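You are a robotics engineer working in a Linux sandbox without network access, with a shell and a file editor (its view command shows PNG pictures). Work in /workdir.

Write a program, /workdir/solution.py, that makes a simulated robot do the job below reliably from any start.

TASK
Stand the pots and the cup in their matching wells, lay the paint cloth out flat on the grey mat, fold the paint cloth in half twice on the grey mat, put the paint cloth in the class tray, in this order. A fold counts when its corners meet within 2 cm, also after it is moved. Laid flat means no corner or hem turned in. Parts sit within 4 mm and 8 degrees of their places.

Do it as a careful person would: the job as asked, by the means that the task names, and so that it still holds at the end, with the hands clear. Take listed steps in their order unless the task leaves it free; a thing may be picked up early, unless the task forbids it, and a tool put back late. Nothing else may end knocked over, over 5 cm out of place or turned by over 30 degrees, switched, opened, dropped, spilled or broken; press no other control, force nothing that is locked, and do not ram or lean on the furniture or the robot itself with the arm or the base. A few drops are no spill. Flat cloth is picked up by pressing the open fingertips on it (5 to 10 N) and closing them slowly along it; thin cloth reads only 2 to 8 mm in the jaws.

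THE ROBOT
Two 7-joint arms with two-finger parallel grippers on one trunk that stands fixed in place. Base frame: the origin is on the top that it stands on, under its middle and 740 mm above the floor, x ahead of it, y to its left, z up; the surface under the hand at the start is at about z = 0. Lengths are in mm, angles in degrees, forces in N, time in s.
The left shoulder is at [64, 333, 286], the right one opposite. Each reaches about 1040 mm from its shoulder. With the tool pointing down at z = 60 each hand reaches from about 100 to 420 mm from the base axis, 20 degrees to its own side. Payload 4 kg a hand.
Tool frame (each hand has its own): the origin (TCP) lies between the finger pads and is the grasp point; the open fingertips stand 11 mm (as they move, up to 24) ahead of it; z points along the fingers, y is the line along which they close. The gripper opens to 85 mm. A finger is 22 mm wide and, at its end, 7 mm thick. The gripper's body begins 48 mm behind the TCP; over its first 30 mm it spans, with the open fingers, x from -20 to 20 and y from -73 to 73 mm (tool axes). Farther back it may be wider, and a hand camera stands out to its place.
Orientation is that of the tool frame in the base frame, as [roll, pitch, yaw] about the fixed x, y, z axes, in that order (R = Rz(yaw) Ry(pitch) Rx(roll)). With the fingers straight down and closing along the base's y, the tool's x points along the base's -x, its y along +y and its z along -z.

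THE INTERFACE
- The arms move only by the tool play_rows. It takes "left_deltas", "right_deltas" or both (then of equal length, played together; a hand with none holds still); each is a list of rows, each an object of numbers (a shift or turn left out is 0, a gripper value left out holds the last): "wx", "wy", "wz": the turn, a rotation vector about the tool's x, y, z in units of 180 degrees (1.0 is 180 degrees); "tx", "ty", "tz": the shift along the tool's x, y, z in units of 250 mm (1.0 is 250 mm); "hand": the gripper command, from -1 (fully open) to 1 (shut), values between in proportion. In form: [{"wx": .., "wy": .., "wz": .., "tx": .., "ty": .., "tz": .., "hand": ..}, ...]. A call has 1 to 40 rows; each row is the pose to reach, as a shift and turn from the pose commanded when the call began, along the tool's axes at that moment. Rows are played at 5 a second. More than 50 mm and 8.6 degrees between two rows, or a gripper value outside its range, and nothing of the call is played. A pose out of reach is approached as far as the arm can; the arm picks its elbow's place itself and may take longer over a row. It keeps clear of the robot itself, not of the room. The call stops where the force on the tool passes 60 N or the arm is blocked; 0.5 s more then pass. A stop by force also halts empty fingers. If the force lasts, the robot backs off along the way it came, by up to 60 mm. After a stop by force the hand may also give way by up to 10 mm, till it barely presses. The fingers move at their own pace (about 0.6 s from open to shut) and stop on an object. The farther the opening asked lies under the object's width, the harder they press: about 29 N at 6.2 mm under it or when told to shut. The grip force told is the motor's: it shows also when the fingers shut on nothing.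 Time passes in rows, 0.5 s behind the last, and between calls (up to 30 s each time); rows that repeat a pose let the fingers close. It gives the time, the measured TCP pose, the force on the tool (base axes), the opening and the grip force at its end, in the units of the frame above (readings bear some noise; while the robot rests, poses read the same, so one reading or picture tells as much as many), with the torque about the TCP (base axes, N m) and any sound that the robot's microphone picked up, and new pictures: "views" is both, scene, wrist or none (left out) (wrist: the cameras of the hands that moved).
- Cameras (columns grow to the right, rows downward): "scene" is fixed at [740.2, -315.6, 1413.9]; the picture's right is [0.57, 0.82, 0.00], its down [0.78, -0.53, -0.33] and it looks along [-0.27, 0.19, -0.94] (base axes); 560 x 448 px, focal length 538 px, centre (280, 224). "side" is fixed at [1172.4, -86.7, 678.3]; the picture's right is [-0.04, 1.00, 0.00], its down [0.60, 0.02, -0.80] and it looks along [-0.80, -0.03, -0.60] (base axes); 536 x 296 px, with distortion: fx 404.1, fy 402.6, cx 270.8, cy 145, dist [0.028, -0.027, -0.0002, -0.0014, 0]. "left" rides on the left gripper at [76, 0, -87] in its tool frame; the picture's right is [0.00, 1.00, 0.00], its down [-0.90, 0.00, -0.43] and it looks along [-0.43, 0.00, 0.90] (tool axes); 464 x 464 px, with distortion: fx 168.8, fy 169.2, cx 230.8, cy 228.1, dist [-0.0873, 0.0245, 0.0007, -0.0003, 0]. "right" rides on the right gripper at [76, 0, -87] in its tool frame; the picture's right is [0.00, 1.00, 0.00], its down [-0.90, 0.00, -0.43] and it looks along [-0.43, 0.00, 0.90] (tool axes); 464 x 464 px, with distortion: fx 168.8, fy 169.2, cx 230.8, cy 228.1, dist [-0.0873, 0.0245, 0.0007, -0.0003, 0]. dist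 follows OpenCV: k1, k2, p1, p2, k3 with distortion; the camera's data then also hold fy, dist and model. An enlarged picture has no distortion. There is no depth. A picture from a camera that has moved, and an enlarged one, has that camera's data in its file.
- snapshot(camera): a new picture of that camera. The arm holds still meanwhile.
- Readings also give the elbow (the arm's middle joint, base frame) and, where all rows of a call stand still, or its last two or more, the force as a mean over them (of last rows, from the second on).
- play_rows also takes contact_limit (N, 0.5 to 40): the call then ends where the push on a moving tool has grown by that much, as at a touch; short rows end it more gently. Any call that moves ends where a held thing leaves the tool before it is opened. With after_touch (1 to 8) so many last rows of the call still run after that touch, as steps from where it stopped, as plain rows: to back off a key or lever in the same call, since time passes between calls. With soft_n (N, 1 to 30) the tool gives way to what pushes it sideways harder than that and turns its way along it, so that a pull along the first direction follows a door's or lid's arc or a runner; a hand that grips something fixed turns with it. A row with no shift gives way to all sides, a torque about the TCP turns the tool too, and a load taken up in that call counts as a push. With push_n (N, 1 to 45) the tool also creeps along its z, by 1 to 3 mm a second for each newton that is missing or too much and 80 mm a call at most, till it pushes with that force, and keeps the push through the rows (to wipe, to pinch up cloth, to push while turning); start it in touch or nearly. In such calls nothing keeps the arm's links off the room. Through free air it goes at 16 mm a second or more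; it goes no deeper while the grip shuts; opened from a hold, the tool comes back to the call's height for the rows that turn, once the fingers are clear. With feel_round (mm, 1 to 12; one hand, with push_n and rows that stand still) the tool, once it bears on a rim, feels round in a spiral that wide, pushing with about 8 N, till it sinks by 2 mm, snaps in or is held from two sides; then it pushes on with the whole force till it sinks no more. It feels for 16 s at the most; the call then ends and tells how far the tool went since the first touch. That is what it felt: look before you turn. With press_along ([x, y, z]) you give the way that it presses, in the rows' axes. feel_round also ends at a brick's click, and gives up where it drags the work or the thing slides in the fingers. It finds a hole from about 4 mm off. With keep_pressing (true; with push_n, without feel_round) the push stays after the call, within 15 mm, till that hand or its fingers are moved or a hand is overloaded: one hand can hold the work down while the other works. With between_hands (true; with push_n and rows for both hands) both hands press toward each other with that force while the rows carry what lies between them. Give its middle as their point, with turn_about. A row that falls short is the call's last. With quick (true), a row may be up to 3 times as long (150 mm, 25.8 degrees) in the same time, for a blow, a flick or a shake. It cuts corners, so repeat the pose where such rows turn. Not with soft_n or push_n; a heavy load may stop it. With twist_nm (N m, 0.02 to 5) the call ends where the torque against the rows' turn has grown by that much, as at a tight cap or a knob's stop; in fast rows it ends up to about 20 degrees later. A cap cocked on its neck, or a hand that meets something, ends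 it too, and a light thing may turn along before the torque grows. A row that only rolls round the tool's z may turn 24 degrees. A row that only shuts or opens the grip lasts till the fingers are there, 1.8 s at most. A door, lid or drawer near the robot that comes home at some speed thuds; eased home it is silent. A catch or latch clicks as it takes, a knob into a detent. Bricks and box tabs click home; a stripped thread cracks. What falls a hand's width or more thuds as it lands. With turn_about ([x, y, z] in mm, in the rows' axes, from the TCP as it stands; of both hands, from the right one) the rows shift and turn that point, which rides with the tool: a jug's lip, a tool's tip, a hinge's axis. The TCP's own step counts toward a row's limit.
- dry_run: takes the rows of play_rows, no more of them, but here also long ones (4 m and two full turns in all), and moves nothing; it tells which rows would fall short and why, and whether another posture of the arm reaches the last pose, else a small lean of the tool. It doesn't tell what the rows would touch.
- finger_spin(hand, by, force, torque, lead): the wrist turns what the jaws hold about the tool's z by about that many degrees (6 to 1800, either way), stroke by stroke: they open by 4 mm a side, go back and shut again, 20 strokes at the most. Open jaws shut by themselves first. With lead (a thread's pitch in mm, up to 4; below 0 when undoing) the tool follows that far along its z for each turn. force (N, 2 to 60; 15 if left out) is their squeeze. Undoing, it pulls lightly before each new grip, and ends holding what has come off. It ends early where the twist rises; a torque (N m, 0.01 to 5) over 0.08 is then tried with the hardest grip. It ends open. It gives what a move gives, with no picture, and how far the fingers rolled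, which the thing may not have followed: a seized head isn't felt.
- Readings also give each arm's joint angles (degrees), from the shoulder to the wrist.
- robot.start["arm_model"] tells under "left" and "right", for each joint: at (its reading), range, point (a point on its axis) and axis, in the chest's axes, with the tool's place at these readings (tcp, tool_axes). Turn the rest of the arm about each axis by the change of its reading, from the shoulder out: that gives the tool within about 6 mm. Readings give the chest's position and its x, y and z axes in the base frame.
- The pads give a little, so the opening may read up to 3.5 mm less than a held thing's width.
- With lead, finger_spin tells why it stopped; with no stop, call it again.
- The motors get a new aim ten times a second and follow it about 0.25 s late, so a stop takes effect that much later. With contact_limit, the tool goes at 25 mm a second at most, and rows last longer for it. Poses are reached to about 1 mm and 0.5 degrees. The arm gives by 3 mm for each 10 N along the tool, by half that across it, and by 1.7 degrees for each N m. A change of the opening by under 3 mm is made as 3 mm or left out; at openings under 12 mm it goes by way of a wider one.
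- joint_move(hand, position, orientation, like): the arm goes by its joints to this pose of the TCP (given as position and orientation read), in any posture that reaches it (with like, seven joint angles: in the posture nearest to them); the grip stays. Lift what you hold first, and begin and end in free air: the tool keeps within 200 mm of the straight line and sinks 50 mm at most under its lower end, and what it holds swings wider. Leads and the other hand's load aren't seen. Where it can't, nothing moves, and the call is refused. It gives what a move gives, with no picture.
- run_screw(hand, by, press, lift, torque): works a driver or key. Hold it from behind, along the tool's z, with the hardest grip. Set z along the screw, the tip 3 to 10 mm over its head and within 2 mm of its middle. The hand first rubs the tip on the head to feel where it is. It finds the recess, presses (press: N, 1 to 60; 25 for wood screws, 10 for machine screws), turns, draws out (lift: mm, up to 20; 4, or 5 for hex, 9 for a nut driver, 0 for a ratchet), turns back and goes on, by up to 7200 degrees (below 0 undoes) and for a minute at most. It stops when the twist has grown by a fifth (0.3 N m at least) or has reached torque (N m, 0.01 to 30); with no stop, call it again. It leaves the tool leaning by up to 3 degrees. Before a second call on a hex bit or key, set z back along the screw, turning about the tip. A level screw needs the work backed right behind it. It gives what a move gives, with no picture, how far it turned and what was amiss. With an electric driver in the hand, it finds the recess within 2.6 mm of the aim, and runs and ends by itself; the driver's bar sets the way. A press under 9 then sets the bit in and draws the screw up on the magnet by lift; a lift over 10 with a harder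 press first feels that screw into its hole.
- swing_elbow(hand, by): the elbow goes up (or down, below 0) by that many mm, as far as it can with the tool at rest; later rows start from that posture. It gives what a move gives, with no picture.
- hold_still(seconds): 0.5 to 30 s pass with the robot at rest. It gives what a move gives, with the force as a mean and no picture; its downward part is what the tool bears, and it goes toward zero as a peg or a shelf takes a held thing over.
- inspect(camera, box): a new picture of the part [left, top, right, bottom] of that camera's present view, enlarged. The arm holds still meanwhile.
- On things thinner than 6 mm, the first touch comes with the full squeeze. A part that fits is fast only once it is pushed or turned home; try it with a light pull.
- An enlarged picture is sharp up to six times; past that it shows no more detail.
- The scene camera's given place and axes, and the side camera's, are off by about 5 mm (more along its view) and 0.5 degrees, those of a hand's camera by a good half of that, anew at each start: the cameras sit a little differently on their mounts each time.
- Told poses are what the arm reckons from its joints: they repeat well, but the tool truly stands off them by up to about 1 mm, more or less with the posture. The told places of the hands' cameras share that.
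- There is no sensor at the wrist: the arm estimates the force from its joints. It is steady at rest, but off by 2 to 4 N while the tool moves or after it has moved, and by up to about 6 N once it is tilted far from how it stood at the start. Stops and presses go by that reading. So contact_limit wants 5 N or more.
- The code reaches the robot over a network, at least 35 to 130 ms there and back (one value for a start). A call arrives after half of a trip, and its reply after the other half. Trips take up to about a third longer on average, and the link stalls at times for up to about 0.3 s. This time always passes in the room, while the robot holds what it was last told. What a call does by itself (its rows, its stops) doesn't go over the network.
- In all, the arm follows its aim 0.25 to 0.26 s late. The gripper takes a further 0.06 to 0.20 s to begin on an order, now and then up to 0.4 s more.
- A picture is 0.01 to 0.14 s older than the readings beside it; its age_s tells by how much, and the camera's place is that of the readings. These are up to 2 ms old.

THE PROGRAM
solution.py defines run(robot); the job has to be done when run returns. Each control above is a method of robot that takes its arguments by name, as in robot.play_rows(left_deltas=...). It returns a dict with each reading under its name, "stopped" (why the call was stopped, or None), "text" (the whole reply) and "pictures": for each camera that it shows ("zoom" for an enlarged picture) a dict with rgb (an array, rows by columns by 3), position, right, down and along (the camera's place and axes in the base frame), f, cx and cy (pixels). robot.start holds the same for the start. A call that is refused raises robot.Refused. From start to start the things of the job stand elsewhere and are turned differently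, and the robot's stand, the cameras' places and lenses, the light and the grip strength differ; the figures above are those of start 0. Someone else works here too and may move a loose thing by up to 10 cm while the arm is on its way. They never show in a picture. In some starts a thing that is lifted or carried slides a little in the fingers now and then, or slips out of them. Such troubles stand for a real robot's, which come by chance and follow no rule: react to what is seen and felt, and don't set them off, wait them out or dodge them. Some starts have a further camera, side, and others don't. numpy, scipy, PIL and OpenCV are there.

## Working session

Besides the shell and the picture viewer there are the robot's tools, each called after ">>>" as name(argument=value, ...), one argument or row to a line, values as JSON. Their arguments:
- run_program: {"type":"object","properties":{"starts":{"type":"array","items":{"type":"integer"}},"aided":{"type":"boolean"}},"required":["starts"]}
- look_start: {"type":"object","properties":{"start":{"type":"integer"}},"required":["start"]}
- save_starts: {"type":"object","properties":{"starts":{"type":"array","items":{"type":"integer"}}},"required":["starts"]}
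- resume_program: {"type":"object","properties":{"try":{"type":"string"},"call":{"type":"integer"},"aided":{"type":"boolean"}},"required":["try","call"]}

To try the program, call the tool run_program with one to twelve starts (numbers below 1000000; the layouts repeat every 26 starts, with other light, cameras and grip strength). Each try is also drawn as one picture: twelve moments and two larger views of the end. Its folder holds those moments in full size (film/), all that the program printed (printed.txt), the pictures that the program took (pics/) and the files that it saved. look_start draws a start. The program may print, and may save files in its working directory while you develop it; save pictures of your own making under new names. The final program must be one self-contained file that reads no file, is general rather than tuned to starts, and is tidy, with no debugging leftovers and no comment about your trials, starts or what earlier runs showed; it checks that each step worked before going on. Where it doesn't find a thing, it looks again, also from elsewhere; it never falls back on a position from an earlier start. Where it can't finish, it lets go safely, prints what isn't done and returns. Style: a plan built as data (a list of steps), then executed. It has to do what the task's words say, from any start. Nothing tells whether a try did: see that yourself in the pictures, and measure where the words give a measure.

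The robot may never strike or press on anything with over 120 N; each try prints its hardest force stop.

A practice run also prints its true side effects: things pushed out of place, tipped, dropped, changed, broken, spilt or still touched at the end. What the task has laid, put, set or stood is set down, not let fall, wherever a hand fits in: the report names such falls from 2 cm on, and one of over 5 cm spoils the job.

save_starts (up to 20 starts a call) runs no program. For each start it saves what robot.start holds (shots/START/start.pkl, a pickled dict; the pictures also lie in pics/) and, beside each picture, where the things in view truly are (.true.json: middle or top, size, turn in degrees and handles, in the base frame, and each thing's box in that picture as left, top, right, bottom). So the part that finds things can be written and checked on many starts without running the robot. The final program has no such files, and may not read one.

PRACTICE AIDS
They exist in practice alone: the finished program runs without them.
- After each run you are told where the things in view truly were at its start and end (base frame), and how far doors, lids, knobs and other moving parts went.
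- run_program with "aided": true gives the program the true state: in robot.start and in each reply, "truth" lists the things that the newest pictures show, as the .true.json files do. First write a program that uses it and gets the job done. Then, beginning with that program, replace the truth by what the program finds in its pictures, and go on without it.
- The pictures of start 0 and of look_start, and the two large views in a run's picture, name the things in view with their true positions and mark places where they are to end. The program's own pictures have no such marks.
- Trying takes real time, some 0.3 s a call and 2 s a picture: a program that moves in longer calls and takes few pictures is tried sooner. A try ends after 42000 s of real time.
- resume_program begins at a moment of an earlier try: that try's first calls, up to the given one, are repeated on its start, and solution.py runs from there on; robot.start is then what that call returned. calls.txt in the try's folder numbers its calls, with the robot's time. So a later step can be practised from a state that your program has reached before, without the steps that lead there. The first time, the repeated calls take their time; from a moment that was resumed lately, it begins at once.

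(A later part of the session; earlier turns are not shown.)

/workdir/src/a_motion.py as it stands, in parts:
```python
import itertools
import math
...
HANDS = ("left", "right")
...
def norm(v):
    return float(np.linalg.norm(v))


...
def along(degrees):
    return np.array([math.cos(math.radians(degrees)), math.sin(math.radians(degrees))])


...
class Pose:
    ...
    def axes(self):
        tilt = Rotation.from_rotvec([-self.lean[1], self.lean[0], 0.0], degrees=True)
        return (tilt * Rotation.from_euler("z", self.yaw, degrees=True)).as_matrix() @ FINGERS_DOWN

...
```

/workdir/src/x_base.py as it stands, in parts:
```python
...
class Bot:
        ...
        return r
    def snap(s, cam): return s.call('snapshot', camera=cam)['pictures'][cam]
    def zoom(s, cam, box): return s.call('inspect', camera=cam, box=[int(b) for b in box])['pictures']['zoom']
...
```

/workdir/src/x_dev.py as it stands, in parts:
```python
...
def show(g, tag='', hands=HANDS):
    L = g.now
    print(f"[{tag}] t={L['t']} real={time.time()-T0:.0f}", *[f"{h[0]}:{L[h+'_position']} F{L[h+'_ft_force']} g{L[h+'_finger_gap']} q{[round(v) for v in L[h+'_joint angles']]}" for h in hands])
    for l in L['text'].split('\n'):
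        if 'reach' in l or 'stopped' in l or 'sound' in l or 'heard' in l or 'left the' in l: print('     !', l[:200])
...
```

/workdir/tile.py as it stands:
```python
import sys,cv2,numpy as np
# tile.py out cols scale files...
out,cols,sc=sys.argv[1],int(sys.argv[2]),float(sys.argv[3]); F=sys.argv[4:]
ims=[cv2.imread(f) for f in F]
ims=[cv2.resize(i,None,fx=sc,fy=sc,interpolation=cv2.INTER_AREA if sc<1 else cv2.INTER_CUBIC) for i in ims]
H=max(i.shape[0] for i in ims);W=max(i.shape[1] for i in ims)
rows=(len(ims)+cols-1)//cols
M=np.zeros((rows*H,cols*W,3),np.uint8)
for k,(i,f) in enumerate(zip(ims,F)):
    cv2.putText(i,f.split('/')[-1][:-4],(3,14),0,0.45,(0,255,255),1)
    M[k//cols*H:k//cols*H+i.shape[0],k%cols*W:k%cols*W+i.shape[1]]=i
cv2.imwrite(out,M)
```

```bash
cd /workdir; ls runs; for d in $(ls -d runs/* | tail -4); do echo $d; cut -c1-300 $d/printed.txt; done
```

```text
003_start0
004_start0
005_start10
005_start2
005_start22
005_start7
runs/005_start10
     cloth {'centre': [210.0, -327.0, 22.0], 'top_z': 72.0, 'own_corners': [[234.0, -326.0, 1.0], [135.0, -421.0, 1.0], [302.0, -382.0, 1.0], [250.0, -173.0, 2.0]], 'lies_open': 0.3}
[r] t=9.8 real=34 l:[543.7, 2.1, 286.9] F[0.0, 0.1, 0.2] g85.2 q[28, 41, -14, 52, 9, 88, 141] r:[243.9, -197.0, 200.5] F[-2.1, 0.0, -2.4] g85.2 q[30, -2, -5, 131, 0, 52, 40]
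[l] t=21.3 real=67 l:[379.7, 420.3, 300.0] F[0.6, 1.3, 1.1] g85.2 q[-14, 4, 2, 103, 0, 72, -74] r:[244.0, -197.0, 200.5] F[-2.0, 0.0, -2.4] g85.2 q[30, -2, -5, 131, 0, 52, 40]
[pressed] t=29.1 real=91 r:[245.5, -196.3, 33.7] F[0.0, 1.2, -1.4] g29.6 q[-96, -69, -86, 145, -75, 75, 135]
     ! right hand out of reach, approached as far as the arm can: row 1 (row 1: joint 4 at its end (1 is at the shoulder); short by 7.0 mm and 0.0 degrees)
[shut] t=31.6 real=100 r:[245.4, -196.3, 34.6] F[-0.1, 1.9, -1.9] g0.0 q[-96, -69, -86, 145, -74, 75, 135]
255.43972438064316 235.49147701233161
[up] t=35.0 real=114 r:[300.9, -38.4, 461.3] F[-1.3, -1.4, -1.6] g0.0 q[-84, -35, -76, 65, -38, 118, 46]
[laid] t=40.2 real=131 r:[502.9, 255.1, 54.4] F[-1.3, -0.4, -2.6] g0.0 q[-128, -83, -112, 1, -69, 96, 5]
     ! right hand out of reach, approached as far as the arm can: row 21 (row 21: joint 4 at its end (1 is at the shoulder); short by 10.0 mm and 0.0 degrees)
[look] t=43.2 real=143 l:[379.8, 420.1, 300.1] F[0.7, 1.6, 1.7] g85.2 q[-14, 4, 2, 103, 0, 72, -74] r:[503.7, 257.5, 63.1] F[-0.5, 0.7, -1.2] g85.2 q[-128, -82, -113, 2, -67, 96, 5]
     ! right hand out of reach, approached as far as the arm can: row 1 (row 1: joint 4 at its end (1 is at the shoulder); short by 24.0 mm and 1.0 degrees)
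     cloth {'centre': [210.0, -327.0, 22.0], 'top_z': 72.0, 'own_corners': [[234.0, -326.0, 1.0], [135.0, -421.0, 1.0], [302.0, -382.0, 1.0], [250.0, -173.0, 2.0]], 'lies_open': 0.3}
runs/005_start2
     cloth {'centre': [229.0, -322.0, 22.0], 'top_z': 73.0, 'own_corners': [[240.0, -328.0, 1.0], [128.0, -376.0, 2.0], [305.0, -412.0, 1.0], [307.0, -189.0, 1.0]], 'lies_open': 0.29}
[r] t=5.9 real=18 l:[535.5, 91.1, 267.0] F[0.0, -0.1, -0.2] g85.2 q[11, 35, -29, 69, 17, 80, 141] r:[294.4, -211.0, 199.8] F[-1.5, -0.1, 1.4] g85.2 q[36, 2, 10, 127, 0, 51, 33]
[l] t=17.5 real=48 l:[380.0, 419.9, 300.0] F[0.2, -2.8, -1.0] g85.2 q[-11, 4, 5, 104, 0, 72, -74] r:[294.6, -210.9, 200.1] F[-1.5, -0.1, 1.3] g85.2 q[36, 2, 10, 126, 0, 51, 33]
[pressed] t=20.4 real=65 r:[295.4, -210.8, 25.3] F[-1.0, 1.4, 8.0] g30.4 q[28, 31, 2, 140, -8, 9, 42]
[shut] t=23.4 real=92 r:[296.4, -210.8, 25.8] F[-0.1, -0.2, 8.1] g1.2 q[28, 31, 2, 140, -8, 8, 42]
239.60981942972714 235.4914770123316
[up] t=26.7 real=125 r:[300.8, -40.1, 450.2] F[-1.5, -0.6, -0.4] g0.8 q[48, 10, -3, 69, 1, 101, 5]
[laid] t=31.9 real=176 r:[502.6, 255.7, 55.3] F[-1.4, 0.3, 0.2] g1.2 q[53, 83, 0, 2, 0, 94, 2]
     ! right hand out of reach, approached as far as the arm can: row 21 (row 21: joint 4 at its end (1 is at the shoulder); short by 10.0 mm and 0.0 degrees)
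[look] t=34.6 real=194 l:[380.1, 419.9, 300.0] F[0.3, -2.6, -1.2] g85.2 q[-11, 4, 5, 103, 0, 72, -74] r:[504.4, 257.8, 64.4] F[-2.0, -0.9, -1.2] g85.2 q[53, 82, 1, 2, 0, 94, 2]
     ! right hand out of reach, approached as far as the arm can: row 1 (row 1: joint 4 at its end (1 is at the shoulder); short by 23.0 mm and 1.0 degrees)
     cloth {'centre': [368.0, 83.0, 16.0], 'top_z': 54.0, 'own_corners': [[413.0, 132.0, 3.0], [217.0, -69.0, 40.0], [305.0, -8.0, 5.0], [505.0, 272.0, 3.0]], 'lies_open': 0.49}
runs/005_start22
     cloth {'centre': [208.0, -515.0, 21.0], 'top_z': 72.0, 'own_corners': [[230.0, -519.0, 1.0], [141.0, -590.0, 1.0], [275.0, -579.0, 1.0], [237.0, -365.0, 1.0]], 'lies_open': 0.28}
[r] t=13.1 real=43 l:[458.7, -33.0, 361.1] F[-0.1, -0.3, 0.1] g85.3 q[51, 33, 18, 53, -10, 96, 144] r:[232.3, -389.5, 200.2] F[-0.8, 0.1, 0.0] g85.3 q[-18, -9, 1, 137, 0, 52, 98]
[l] t=24.8 real=78 l:[379.6, 420.0, 300.1] F[0.0, -0.7, 0.5] g85.3 q[-12, 4, 4, 103, 0, 72, -73] r:[232.2, -389.5, 200.2] F[-0.7, 0.2, 0.0] g85.3 q[-18, -9, 1, 137, 0, 52, 98]
[pressed] t=27.9 real=88 r:[233.1, -389.3, 125.0] F[0.0, 1.0, 0.5] g29.6 q[-82, 13, -71, 145, 23, 33, 71]
     ! right hand out of reach, approached as far as the arm can: row 2 (row 2: joint 4 at its end (1 is at the shoulder); short by 4.0 mm and 0.0 degrees)
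[shut] t=30.4 real=96 r:[232.8, -389.4, 125.4] F[0.1, -1.2, -0.4] g0.0 q[-83, 13, -71, 145, 22, 33, 72]
259.05781459099063 235.4914770123316
[up] t=34.4 real=110 r:[233.3, -390.2, 526.9] F[-0.2, 0.6, -1.0] g0.0 q[-146, 16, -146, 76, 10, 118, 83]
     ! right hand out of reach, approached as far as the arm can: row 10 (row 10: joint 6 at its end (1 is at the shoulder); short by 26.0 mm and 0.0 degrees)
[laid] t=40.3 real=126 r:[520.2, 80.8, 35.4] F[-0.9, -0.6, 0.1] g0.0 q[-128, -59, -152, 65, -27, 61, 32]
[look] t=45.6 real=143 l:[400.9, 0.6, 300.2] F[0.5, 0.8, -0.1] g85.3 q[30, 25, -22, 78, 9, 79, -142] r:[381.7, -310.0, 248.3] F[-0.1, 0.4, 0.1] g85.3 q[-142, -9, -136, 111, -7, 63, 64]
     cloth {'centre': [208.0, -515.0, 21.0], 'top_z': 72.0, 'own_corners': [[230.0, -519.0, 1.0], [141.0, -590.0, 1.0], [275.0, -579.0, 1.0], [237.0, -365.0, 1.0]], 'lies_open': 0.28}
runs/005_start7
     cloth {'centre': [263.0, -396.0, 22.0], 'top_z': 78.0, 'own_corners': [[289.0, -406.0, 1.0], [178.0, -483.0, 3.0], [347.0, -448.0, 1.0], [275.0, -240.0, 1.0]], 'lies_open': 0.3}
[r] t=11.5 real=35 l:[456.5, -55.0, 360.9] F[0.0, 1.0, -0.3] g85.2 q[31, 38, -33, 47, 20, 99, 125] r:[273.5, -264.8, 199.8] F[-0.2, 2.0, -0.3] g85.2 q[19, -3, 2, 132, 0, 51, 69]
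[l] t=22.2 real=63 l:[380.2, 419.6, 300.0] F[0.9, -2.8, -0.1] g85.2 q[-11, 4, 6, 103, 0, 72, -74] r:[273.6, -264.8, 199.8] F[-0.2, 2.0, -0.3] g85.2 q[19, -3, 2, 132, 0, 51, 69]
[pressed] t=29.0 real=88 r:[275.3, -264.5, 33.0] F[-1.1, -0.4, 0.0] g29.7 q[-31, 70, -86, 145, 81, 71, -26]
     ! right hand out of reach, approached as far as the arm can: row 3 (row 3: joint 4 at its end (1 is at the shoulder); short by 7.0 mm and 0.0 degrees)
[shut] t=31.5 real=102 r:[275.3, -264.6, 33.8] F[-2.0, -0.2, -0.7] g0.0 q[-31, 69, -86, 145, 81, 71, -26]
265.6012946450045 235.49147701233164
[up] t=35.3 real=116 r:[304.4, -136.5, 460.7] F[-0.5, 1.2, -0.4] g0.0 q[-30, 12, -86, 76, 12, 104, 3]
[laid] t=41.1 real=133 r:[519.8, 180.9, 36.5] F[-0.7, 1.2, -1.5] g0.0 q[36, 74, -46, 40, 44, 78, -8]
[look] t=46.3 real=149 l:[399.7, 101.2, 301.0] F[0.1, -0.8, -2.3] g85.2 q[19, 16, -20, 90, 6, 75, -129] r:[380.6, -210.0, 250.1] F[-0.4, 1.9, -0.3] g85.2 q[-34, 24, -74, 107, 25, 69, 8]
     cloth {'centre': [263.0, -396.0, 22.0], 'top_z': 79.0, 'own_corners': [[289.0, -406.0, 1.0], [178.0, -483.0, 3.0], [347.0, -448.0, 1.0], [275.0, -240.0, 1.0]], 'lies_open': 0.3}
```

```bash
cd /workdir/runs/005_start2/pics; ls *.png; python3 /workdir/tile.py /workdir/v/a.png 3 1.0 $(ls *.png | grep -v ^000 | head -3)
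```

```text
000_left.png
000_right.png
000_scene.png
000_side.png
007_right.png
013_left.png
013_right.png
013_scene.png
```

View /workdir/runs/005_start2/film.png

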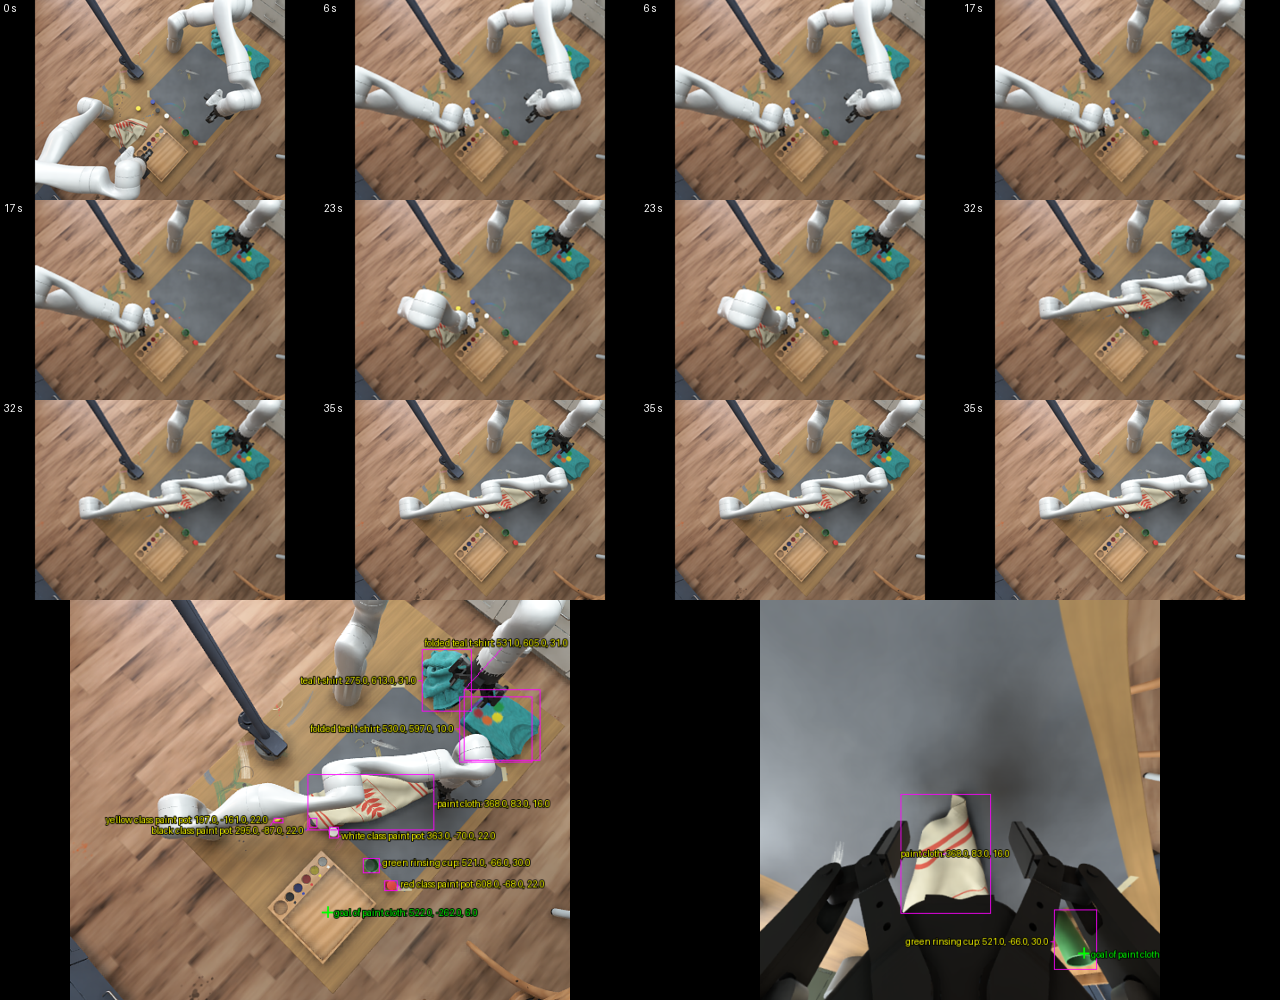

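```bash
cd /workdir
cat > src/b_camera.py <<'E'

class View:
    """One picture with its camera."""

    def __init__(self, picture):
        self.rgb = np.asarray(picture["rgb"])
        self.position = np.array(picture["position"], float)
        self.axes = np.array([picture["right"], picture["down"], picture["along"]], float)
        self.focal = np.array([picture["f"], picture.get("fy") or picture["f"]], float)
        self.centre = np.array([picture["cx"], picture["cy"]], float)
        self.dist = np.array(picture["dist"] if picture.get("dist") is not None else np.zeros(5), float)

    def pixels(self, points):
        """Where points of the base frame show; far outside for points behind the camera."""
        local = (np.asarray(points, float) - self.position) @ self.axes.T
        depth = np.maximum(local[..., 2], 1e-3)
        x, y = local[..., 0] / depth, local[..., 1] / depth
        r2 = np.minimum(x * x + y * y, 9.0)
        k1, k2, p1, p2, k3 = self.dist
        radial = 1 + r2 * (k1 + r2 * (k2 + r2 * k3))
        bent = np.stack([x * radial + 2 * p1 * x * y + p2 * (r2 + 2 * x * x),
                         y * radial + p1 * (r2 + 2 * y * y) + 2 * p2 * x * y], -1)
        return np.clip(bent * self.focal + self.centre - 0.5, -5000, 5000)

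    def sample(self, image, points):
        """The image's values at points of the base frame (a grid of them), 0 where unseen."""
        pixels = self.pixels(points).astype(np.float32)
        return cv2.remap(image, pixels[..., 0], pixels[..., 1], cv2.INTER_LINEAR, borderValue=0)


class Grid:
    """A level raster in the base frame: rows run along x, columns along y."""

    def __init__(self, low, high, step):
        self.low, self.step = np.array(low, float), step
        self.x, self.y = np.meshgrid(np.arange(low[0], high[0], step), np.arange(low[1], high[1], step), indexing="ij")

    def points(self, z=0.0):
        return np.stack([self.x, self.y, np.full(self.x.shape, float(z))], -1)

    def place(self, cells):
        return self.low + np.asarray(cells, float) * self.step

    def cell(self, xy):
        return (np.asarray(xy, float)[..., :2] - self.low) / self.step

E
cat > dev.py <<'E'
import pickle, json, glob, os, sys
import numpy as np, cv2
def load(*parts):
    ns={}
    src=''.join(open(f'/workdir/src/{p}.py').read() for p in parts)
    exec(compile(src,'parts','exec'),ns); return ns
def shot(i): return pickle.load(open(f'/workdir/shots/{i}/start.pkl','rb'))
def true(i):
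    T={}
    for f in glob.glob(f'/workdir/shots/{i}/pics/*.true.json'):
        for t in json.load(open(f))['things']:
            n=t['name'].split()[0]
            if n=='class': n='tray' if 'centre' in t else 'floor'
            T[n]=t
    return T
def pic(f):
    f=f[:-4] if f.endswith('.png') else f
    d=json.load(open(f+'.json')); d['rgb']=cv2.imread(f+'.png')[...,::-1].copy(); return d
def save(f,im): cv2.imwrite('/workdir/v/'+f,np.ascontiguousarray(np.clip(im,0,255).astype(np.uint8)[...,::-1]) if im.ndim==3 else im)
def tiles(ims,cols):
    H=max(i.shape[0] for i in ims);W=max(i.shape[1] for i in ims)
    M=np.zeros(((len(ims)+cols-1)//cols*H,cols*W,3),np.uint8)
    for k,i in enumerate(ims):
        if i.ndim==2: i=np.dstack([i]*3)
        M[k//cols*H:k//cols*H+i.shape[0],k%cols*W:k%cols*W+i.shape[1]]=np.clip(i,0,255)
    return M
E
cat > t1.py <<'E'
from dev import *
globals().update(load('a_motion','b_camera'))
S={}
for i in range(40):
    s=shot(i);T=true(i)
    for c in ('scene','left','right'):
        v=View(s['pictures'][c]); m=np.array(T['grey']['top'])
        def col(P):
            P=np.array(P,float).reshape(1,-1,3); px=v.pixels(P)[0]
            ok=(px>2).all(1)&(px[:,0]<v.rgb.shape[1]-3)&(px[:,1]<(v.rgb.shape[0]-3 if c=='scene' else 250))
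            return np.median(v.sample(v.rgb,P)[0][ok],0) if ok.mean()>0.5 else None
        rs=np.random.RandomState(0)
        mat=col(m+np.c_[rs.uniform(-220,100,200),rs.uniform(-250,0,200),np.zeros(200)])
        tab=col(m+np.c_[rs.uniform(-240,200,200),rs.uniform(-350,-280,200),np.zeros(200)])
        if tab is None: continue
        S.setdefault((c,'table'),[]).append(tab)
        if mat is not None: S.setdefault((c,'mat'),[]).append(mat/tab*100)
        for n in ('white','yellow','red','blue','black','green'):
            if n not in T: continue
            p=np.array(T[n]['centre']); p[2]*=2 if n!='green' else 1
            k=col([p+d for d in ([0,0,0],[3,0,0],[0,3,0],[-3,0,0],[0,-3,0])])
            if k is not None: S.setdefault((c,n),[]).append(k/tab*100)
for k in sorted(S):
    a=np.array(S[k]); print(k,len(a),*[np.percentile(a,q,axis=0).round().astype(int) for q in (10,50,90)], '' if k[1]!='table' else ((a/a[:,1:2]).min(0).round(2),(a/a[:,1:2]).max(0).round(2)))
print([ (i) for i in range(40) if 'side' not in shot(i)['pictures']])
print(sorted({(round(shot(i)['pictures']['right']['f']),shot(i)['pictures']['right']['rgb'].shape) for i in range(40)}))
v=View(pic('runs/003_start0/pics/004_zoom'))
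G=Grid((360,-500),(460,-224),0.2)
im=v.sample(v.rgb,G.points(20))
for x in range(360,460,10): cv2.line(im,(0,(x-360)*5),(10,(x-360)*5),(0,0,0)); cv2.putText(im,str(x),(12,(x-360)*5+4),0,0.4,(0,0,0))
for y in range(-500,-224,10): cv2.line(im,((y+500)*5,0),((y+500)*5,10),(0,0,0)); cv2.putText(im,str(-y),((y+500)*5-12,22),0,0.4,(0,0,0))
save('a.png',im)
E
python3 t1.py
```

```text
('left', 'black') 27 [32 40 56] [48 61 88] [ 54  69 102] 
('left', 'blue') 13 [ 46  69 198] [ 51  75 213] [ 54  79 224] 
('left', 'green') 38 [22 55 45] [28 61 56] [36 76 71] 
('left', 'mat') 40 [ 74  95 141] [ 77 101 149] [ 81 105 158] 
('left', 'red') 32 [124  45  58] [135  54  69] [149  66  88] 
('left', 'table') 40 [142 117  82] [166 136  96] [192 154 109] (array([1.04, 1.  , 0.65]), array([1.38, 1.  , 0.78]))
('left', 'white') 32 [133 166 241] [150 184 261] [159 198 280] 
('left', 'yellow') 15 [135 165  73] [146 176 109] [161 189 123] 
('right', 'black') 23 [32 42 59] [48 60 88] [ 56  71 102] 
('right', 'blue') 11 [ 44  68 194] [ 50  74 209] [ 56  85 226] 
('right', 'green') 29 [34 68 48] [40 76 56] [48 92 76] 
('right', 'mat') 22 [ 68  88 127] [ 72  95 137] [ 76 102 146] 
('right', 'red') 24 [121  43  54] [131  49  62] [144  61  81] 
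('right', 'table') 37 [153 123  88] [171 139 102] [196 161 116] (array([1.15, 1.  , 0.66]), array([1.38, 1.  , 0.77]))
('right', 'white') 26 [131 158 219] [142 173 242] [158 196 273] 
('right', 'yellow') 18 [135 163 107] [140 171 119] [154 190 144] 
('scene', 'black') 40 [40 50 61] [58 73 99] [ 73  85 115] 
('scene', 'blue') 40 [ 51  72 118] [ 59  83 212] [ 84 101 235] 
('scene', 'green') 40 [15 42 33] [35 61 66] [ 60 109 105] 
('scene', 'mat') 40 [ 70  93 136] [ 73  96 141] [ 77 101 148] 
('scene', 'red') 40 [100  51  66] [135  72  92] [153  89 109] 
('scene', 'table') 40 [125 101  72] [141 114  82] [154 123  90] (array([1.16, 1.  , 0.68]), array([1.34, 1.  , 0.82]))
('scene', 'white') 40 [105 106 115] [166 206 281] [177 221 306] 
('scene', 'yellow') 40 [112 117  82] [165 195 103] [178 209 128] 
[]
[(169, (464, 464, 3))]
```

View /workdir/v/a.png

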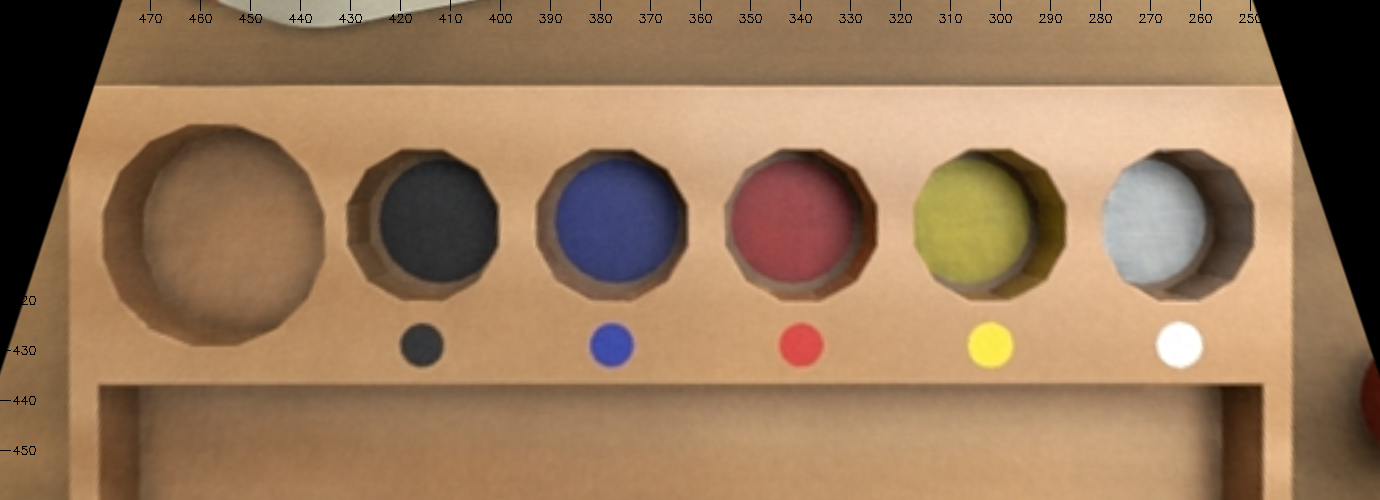

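```bash
cd /workdir
cat > src/b_camera.py <<'E'

WOOD = np.array([166.0, 136.0, 97.0])


def ramp(value, zero, one):
    return np.clip((value - zero) / (one - zero), 0.0, 1.0)


class View:
    """One picture with its camera."""

    def __init__(self, picture, on_hand=False):
        self.rgb = np.asarray(picture["rgb"]).astype(np.float32)
        self.position = np.array(picture["position"], float)
        self.axes = np.array([picture["right"], picture["down"], picture["along"]], float)
        self.focal = np.array([picture["f"], picture.get("fy") or picture["f"]], float)
        self.centre = np.array([picture["cx"], picture["cy"]], float)
        self.dist = np.array(picture["dist"] if picture.get("dist") is not None else np.zeros(5), float)
        self.clear = np.ones(self.rgb.shape[:2], np.float32)
        if on_hand:
            self.clear[self.fingers()] = 0

    def fingers(self):
        """The part of a hand camera's picture that its own gripper may cover."""
        rows, columns = np.indices(self.rgb.shape[:2])
        across = np.abs(columns - self.centre[0]) / self.focal[0]
        return (rows - self.centre[1]) / self.focal[1] > 0.12 + 0.5 * np.maximum(across - 0.55, 0.0)

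    def remounted(self, error):
        """This view with the camera shifted (mm) and turned (degrees) along its own axes."""
        view = copy.copy(self)
        view.position = self.position + error[:3] @ self.axes
        view.axes = Rotation.from_rotvec(error[3:], degrees=True).as_matrix().T @ self.axes
        return view

    def pixels(self, points):
        """Where points of the base frame show; far outside for points behind the camera."""
        local = (np.asarray(points, float) - self.position) @ self.axes.T
        depth = np.maximum(local[..., 2], 1e-3)
        x, y = local[..., 0] / depth, local[..., 1] / depth
        r2 = np.minimum(x * x + y * y, 9.0)
        k1, k2, p1, p2, k3 = self.dist
        radial = 1 + r2 * (k1 + r2 * (k2 + r2 * k3))
        bent = np.stack([x * radial + 2 * p1 * x * y + p2 * (r2 + 2 * x * x),
                         y * radial + p1 * (r2 + 2 * y * y) + 2 * p2 * x * y], -1)
        return np.clip(bent * self.focal + self.centre - 0.5, -5000, 5000)

    def sample(self, image, points):
        """The image's values at a two-dimensional array of points, 0 where they don't show."""
        pixels = self.pixels(points).astype(np.float32)
        return cv2.remap(image, pixels[..., 0], pixels[..., 1], cv2.INTER_LINEAR, borderValue=0)

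    @functools.cached_property
    def tones(self):
        """Logarithms of red and of blue over green, and of the brightness, balanced on the wood."""
        rgb = cv2.GaussianBlur(self.rgb, (0, 0), 0.6) + 6.0
        table = Grid((0, -500), (620, 300), 8.0).points()
        seen = self.sample(rgb, table)[self.sample(self.clear, table) > 0.99]
        red, blue = seen[:, 0] / seen[:, 1], seen[:, 2] / seen[:, 1]
        wood = seen[(red > 1.08) & (red < 1.45) & (blue > 0.55) & (blue < 0.83)]
        if len(wood) > 100:
            rgb = rgb * ((WOOD + 6.0) / np.median(wood, axis=0)).astype(np.float32)
        r, g, b = np.log(rgb).transpose(2, 0, 1)
        return r - g, b - g, g - np.float32(math.log(WOOD[1] + 6.0))

    @functools.cached_property
    def paints(self):
        """For each paint, how much each pixel looks like it."""
        red, blue, light = self.tones
        plain = ramp(np.abs(red), 0.17, 0.10) * ramp(blue, -0.24, -0.15) * ramp(blue, 0.30, 0.20)
        return {"white": plain * ramp(light, 0.12, 0.32),
                "black": plain * ramp(light, -0.15, -0.30),
                "yellow": ramp(red, 0.19, 0.11) * ramp(red, -0.20, -0.12) * ramp(blue, -0.42, -0.58),
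                "red": ramp(red, 0.48, 0.70),
                "blue": ramp(blue, 0.22, 0.42),
                "green": ramp(red, -0.12, -0.25) * ramp(blue, -0.02, -0.12)}


class Grid:
    """A level raster in the base frame: rows run along x, columns along y."""

    def __init__(self, low, high, step):
        self.low, self.step = np.array(low, float), step
        self.x, self.y = np.meshgrid(np.arange(low[0], high[0], step), np.arange(low[1], high[1], step), indexing="ij")

    @classmethod
    def around(cls, centre, radius, step):
        return cls(np.asarray(centre)[:2] - radius, np.asarray(centre)[:2] + radius, step)

    def points(self, z=0.0):
        return np.stack([self.x, self.y, np.full(self.x.shape, float(z))], -1)

    def place(self, cells):
        return self.low + np.asarray(cells, float) * self.step

    def cell(self, xy):
        return (np.asarray(xy, float)[..., :2] - self.low) / self.step

    def peak(self, score):
        cell = np.unravel_index(np.argmax(score), score.shape)
        return self.place(cell), float(score[cell])

    def ring_mean(self, image, outer, inner=-1.0):
        reach = int(outer / self.step)
        distance = np.hypot(*np.mgrid[-reach:reach + 1, -reach:reach + 1]) * self.step
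        kernel = ((distance <= outer) & (distance > inner)).astype(np.float32)
        return cv2.filter2D(image, -1, kernel / kernel.sum(), borderType=cv2.BORDER_CONSTANT)

E
cat > src/c_rigid.py <<'E'

Vessel = collections.namedtuple("Vessel", "name paint foot rim height")
POTS = [Vessel(paint + " pot", paint, 14.0, 14.0, 44.0) for paint in ("black", "blue", "red", "yellow", "white")]
CUP = Vessel("cup", "green", 18.0, 22.0, 60.0)
TABLE = ((-100.0, -640.0), (720.0, 540.0))


class Tray:
    """The class tray. Its own axes: u from the wells to the open part, v along the wells."""

    TOP, FLOOR = 20.0, 6.0
    DOTS = np.array([(-68.0, -51.8 + 38.0 * k) for k in range(5)])
    POT_WELLS = DOTS - (24.0, 0.0)
    CUP_WELL = np.array([-90.0, -93.4])
    BAY, BAY_SIZE = np.array([27.0, 0.0]), np.array([174.0, 234.0])

    def __init__(self, centre, yaw, paints):
        self.centre, self.yaw, self.paints = np.array(centre, float), float(yaw), list(paints)

    @property
    def axes(self):
        return np.array([along(self.yaw), along(self.yaw + 90)])

    def place(self, uv):
        return self.centre + np.asarray(uv, float) @ self.axes

    def local(self, xy):
        return (np.asarray(xy, float)[..., :2] - self.centre) @ self.axes.T

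    def well(self, vessel):
        return self.place(self.CUP_WELL if vessel is CUP else self.POT_WELLS[self.paints.index(vessel.paint)])

    def dots(self):
        return np.column_stack([self.place(self.DOTS), np.full(5, self.TOP)])


def find_tray(views):
    """The tray by its row of five painted wells and the dots beside them, or None."""
    grid = Grid((150, -700), (700, 0), 3.0)
    paints = [pot.paint for pot in POTS]
    wells, dots = {}, {}
    for paint in paints:
        wells[paint] = np.zeros(grid.x.shape, np.float32)
        dots[paint] = np.zeros(grid.x.shape, np.float32)
        for view in views:
            seen = view.paints[paint] * view.clear
            floor = view.sample(seen, grid.points(Tray.FLOOR + 2))
            top = view.sample(seen, grid.points(Tray.TOP))
            wells[paint] += np.maximum(grid.ring_mean(floor, 9) - 2 * grid.ring_mean(floor, 26, 20), 0)
            dots[paint] += np.maximum(grid.ring_mean(top, 3.1) - 2 * grid.ring_mean(top, 12, 8), 0)
    best = (0.0, None)
    for yaw in np.arange(-45.0, 45.1, 2.5):
        axes = Tray((0, 0), yaw, paints).axes
        middle = Tray.POT_WELLS[2]

        def moved(image, uv):
            return ndimage.shift(image, -np.round((uv - middle) @ axes / grid.step), order=0)

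        marks = np.array([[np.sqrt(moved(wells[p], well) + moved(dots[p], dot)) for p in paints]
                          for well, dot in zip(Tray.POT_WELLS, Tray.DOTS)])
        place, score = grid.peak(marks.max(axis=1).sum(axis=0))
        if score > best[0]:
            row, column = np.round(grid.cell(place)).astype(int)
            fit = marks[:, :, row, column]
            order = optimize.linear_sum_assignment(-fit)[1]
            if np.sort(fit[range(5), order])[1] > 0.35:
                best = (score, Tray(place - middle @ axes, yaw, [paints[k] for k in order]))
    return best[1]


def vessel_map(view, vessel, grid):
    """How well this vessel, standing at each place of the grid, matches the view."""
    seen = view.paints[vessel.paint] * view.clear
    top = view.sample(seen, grid.points(vessel.height))
    body = view.sample(seen, grid.points(vessel.height / 2))
    inside = 0.75 * grid.ring_mean(top, vessel.rim - 2) + 0.25 * grid.ring_mean(body, vessel.foot - 4)
    beside = grid.ring_mean(top, vessel.rim + 12, vessel.rim + 4)
    sides = grid.ring_mean(body, vessel.rim + 30, vessel.rim + 20)
    return np.maximum(inside - 0.4 * beside - 1.5 * np.maximum(beside - 0.3, 0) - 2 * np.maximum(sides - 0.15, 0), 0)


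def find_vessel(views, vessel, tray, grid):
    """The likeliest place of a standing vessel outside the wells, and how sure that is."""
    score = sum(vessel_map(view, vessel, grid) ** 2 for view in views)
    u, v = tray.local(grid.points()).transpose(2, 0, 1)
    score[(np.abs(u + 90) < 38) & (np.abs(v) < 128)] = 0
    score[np.hypot(grid.x, grid.y) < 55] = 0
    return grid.peak(score)

E
sed -i 's/^import itertools$/import collections\nimport copy\nimport functools\nimport itertools/' src/a_motion.py
cat > t2.py <<'E'
from dev import *
import time
globals().update(load('a_motion','b_camera','c_rigid'))
G=Grid(*TABLE,3.0)
for i in range(40):
    s=shot(i);T=true(i); t0=time.time()
    V=[View(s['pictures'][c],c in HANDS) for c in ('scene','left','right')]
    tr=find_tray(V); t1=time.time()
    if tr is None: print(i,'no tray'); continue
    o=f"{i} tray {(tr.centre-T['tray']['centre'][:2]).round()} {tr.yaw} {''.join(p[0] for p in tr.paints)} |"
    for v in POTS+[CUP]:
        p,sc=find_vessel(V,v,tr,G); e=norm(p-T[v.paint]['centre'][:2]) if v.paint in T else -1
        o+=f" {v.paint[:3]} {e:.0f}/{sc:.1f}{'!!' if e>15 else ''}"
    print(o,f'{t1-t0:.1f} {time.time()-t1:.1f}')
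E
python3 t2.py
```

```text
0 tray [-1. -5.] 0.0 bbryw | bla 2/1.9 blu 4/2.4 red 3/2.5 yel 13/0.9 whi 6/1.9 gre 4/1.9 0.7 0.5
1 tray [ 5. 50.] 0.0 brywb | bla 14/1.1 blu 22/0.6!! red 15/1.0!! yel 12/1.3 whi 17/1.0!! gre 4/1.4 0.6 0.5
2 tray [ 2. -0.] 0.0 bbryw | bla 1/2.3 blu 2/1.8 red 3/1.8 yel 1/1.4 whi 1/2.3 gre 2/2.6 0.6 0.4
3 tray [ 2. -4.] 0.0 bbryw | bla 4/1.2 blu 23/1.0!! red 4/1.5 yel 17/0.9!! whi 5/1.3 gre 7/1.4 0.6 0.5
4 tray [5. 5.] 0.0 bbryw | bla 11/0.9 blu 10/1.8 red 8/1.8 yel 6/1.4 whi 5/1.7 gre 6/2.0 0.7 0.4
5 tray [-1. -1.] 0.0 bbryw | bla 2/2.4 blu 8/1.0 red 2/2.6 yel 3/2.5 whi 2/2.5 gre 1/1.0 0.7 0.5
6 tray [ 1. -2.] -2.5 bbryw | bla 7/0.9 blu 5/1.3 red 5/1.3 yel 9/1.0 whi 4/1.5 gre 2/1.9 0.7 0.4
7 tray [-4.  1.] 0.0 bbryw | bla 6/2.0 blu 752/1.0!! red 3/2.2 yel 669/1.3!! whi 4/2.1 gre 4/2.1 0.7 0.5
8 tray [ 3. -0.] 2.5 bbryw | bla 3/1.4 blu 3/1.9 red 2/1.8 yel 2/1.6 whi 2/1.7 gre 1/1.9 0.7 0.4
9 tray [-2. -2.] -2.5 bbryw | bla 2/1.3 blu 5/0.9 red 4/0.9 yel 7/1.0 whi 2/2.3 gre 1/2.4 0.7 0.4
10 tray [ 1. -0.] 0.0 bbryw | bla 2/0.9 blu 2/1.0 red 3/1.8 yel 2/1.0 whi 4/1.8 gre 1/2.1 0.7 0.5
11 tray [-2. -0.] 0.0 bbryw | bla 7/2.2 blu 10/1.0 red 4/2.3 yel 10/1.0 whi 5/1.4 gre 4/2.0 0.7 0.4
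12 tray [-4. -1.] 0.0 bbryw | bla 5/1.8 blu 11/1.0 red 4/2.1 yel 4/1.8 whi 4/1.9 gre 17/1.5!! 0.7 0.5
13 tray [-1. -4.] 0.0 bbryw | bla 332/0.8!! blu 24/1.0!! red 4/1.7 yel 21/1.0!! whi 3/1.6 gre 4/1.7 0.7 0.4
14 tray [ 1. -0.] 0.0 bbryw | bla 3/1.7 blu 13/1.0 red 8/1.9 yel 14/0.9 whi 2/1.8 gre 2/1.7 0.7 0.5
15 tray [-1. -4.] 0.0 bbryw | bla 1/0.9 blu 6/1.0 red 7/1.0 yel 6/1.0 whi 4/1.3 gre 2/2.4 0.7 0.4
16 tray [2. 2.] 0.0 bbryw | bla 9/1.2 blu 7/2.5 red 11/1.0 yel 6/2.5 whi 4/2.3 gre 4/2.3 0.7 0.5
17 tray [-1. -1.] 0.0 bbryw | bla 2/2.0 blu 2/2.4 red 1/2.3 yel 1/2.2 whi 2/1.9 gre 2/1.9 0.7 0.4
18 tray [-4. -7.] 0.0 bbryw | bla 4/1.8 blu 8/1.0 red 9/1.7 yel 5/2.2 whi 5/2.3 gre 5/2.3 0.7 0.5
19 tray [1. 2.] 0.0 bbryw | bla 4/0.9 blu 5/1.8 red 5/1.8 yel 5/0.9 whi 2/1.9 gre 4/1.9 0.7 0.4
20 tray [-4. -1.] 0.0 bbryw | bla 2/2.0 blu 4/0.9 red 3/2.0 yel 0/0.9 whi 2/2.0 gre 5/2.3 0.7 0.5
21 tray [-1.  3.] 0.0 bbryw | bla 17/1.0!! blu 15/1.0 red 16/1.0!! yel 13/1.4 whi 5/1.8 gre 7/2.1 0.7 0.4
22 tray [1. 2.] 0.0 bbryw | bla 6/1.1 blu 683/1.2!! red 4/2.2 yel 8/1.3 whi 3/2.3 gre 7/2.3 0.7 0.5
23 tray [-1. -0.] 0.0 bbryw | bla 4/2.0 blu 12/1.0 red 3/2.3 yel 5/2.2 whi 4/2.2 gre 7/1.6 0.7 0.4
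24 tray [2. 6.] 2.5 bbryw | bla 5/2.0 blu 1/1.7 red 7/2.3 yel 5/2.3 whi 8/1.0 gre 5/2.6 0.7 0.5
25 tray [ 4. -2.] 0.0 bbryw | bla 4/2.1 blu 7/1.0 red 2/2.3 yel 9/1.0 whi 8/1.0 gre 6/2.5 0.7 0.5
26 tray [-10.  -5.] 0.0 bbryw | bla 5/1.9 blu 7/2.0 red 7/2.0 yel 9/1.0 whi 6/1.5 gre 4/2.0 0.7 0.4
27 tray [-1. -4.] 0.0 bbryw | bla 4/1.4 blu 4/1.8 red 9/1.0 yel 13/0.9 whi 13/1.0 gre 5/1.9 0.7 0.5
28 tray [-1. -6.] 0.0 bbryw | bla 1/1.6 blu 11/1.1 red 9/1.5 yel 16/1.0!! whi 3/1.7 gre 3/1.9 0.7 0.4
29 tray [-2. -8.] -2.5 bbryw | bla 7/1.3 blu 9/1.0 red 6/2.3 yel 12/1.0 whi 5/1.7 gre 11/0.9 0.7 0.4
30 tray [2. 2.] 0.0 bbryw | bla 24/1.0!! blu 5/1.0 red 2/1.6 yel 25/1.0!! whi 2/1.1 gre 0/1.3 0.7 0.4
31 tray [-1.  5.] 0.0 bbryw | bla 2/1.6 blu 4/0.9 red 2/2.6 yel 3/1.8 whi 4/1.7 gre 4/1.6 0.7 0.5
32 tray [-1.  2.] 0.0 bbryw | bla 13/1.0 blu 10/1.3 red 8/1.4 yel 13/1.0 whi 8/1.4 gre 3/1.8 0.7 0.4
33 tray [ 2. -2.] 0.0 bbryw | bla 2/2.2 blu 7/1.0 red 3/2.2 yel 11/1.0 whi 5/2.2 gre 2/2.5 0.7 0.5
34 tray [2. 2.] 0.0 bbryw | bla 4/1.2 blu 4/1.8 red 5/2.0 yel 14/1.3 whi 2/1.6 gre 8/2.2 0.7 0.4
35 tray [ 2. -1.] 0.0 bbryw | bla 9/1.3 blu 14/0.9 red 13/0.9 yel 5/1.6 whi 5/2.0 gre 6/2.4 0.7 0.4
36 tray [-2. -3.] 0.0 bbryw | bla 430/0.9!! blu 16/1.0!! red 8/1.9 yel 15/1.0 whi 10/1.9 gre 6/2.0 0.7 0.4
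37 tray [-2.  3.] 0.0 bbryw | bla 6/1.2 blu 1/0.9 red 1/2.4 yel 5/0.9 whi 5/1.0 gre 6/2.1 0.7 0.5
38 tray [-4. -1.] 0.0 bbryw | bla 7/1.2 blu 8/1.0 red 2/2.5 yel 13/1.5 whi 5/2.1 gre 13/1.6 0.7 0.4
39 tray [-1.  2.] 0.0 bbryw | bla 5/0.9 blu 6/1.0 red 4/2.3 yel 2/1.5 whi 4/1.9 gre 4/2.0 0.7 0.5
```

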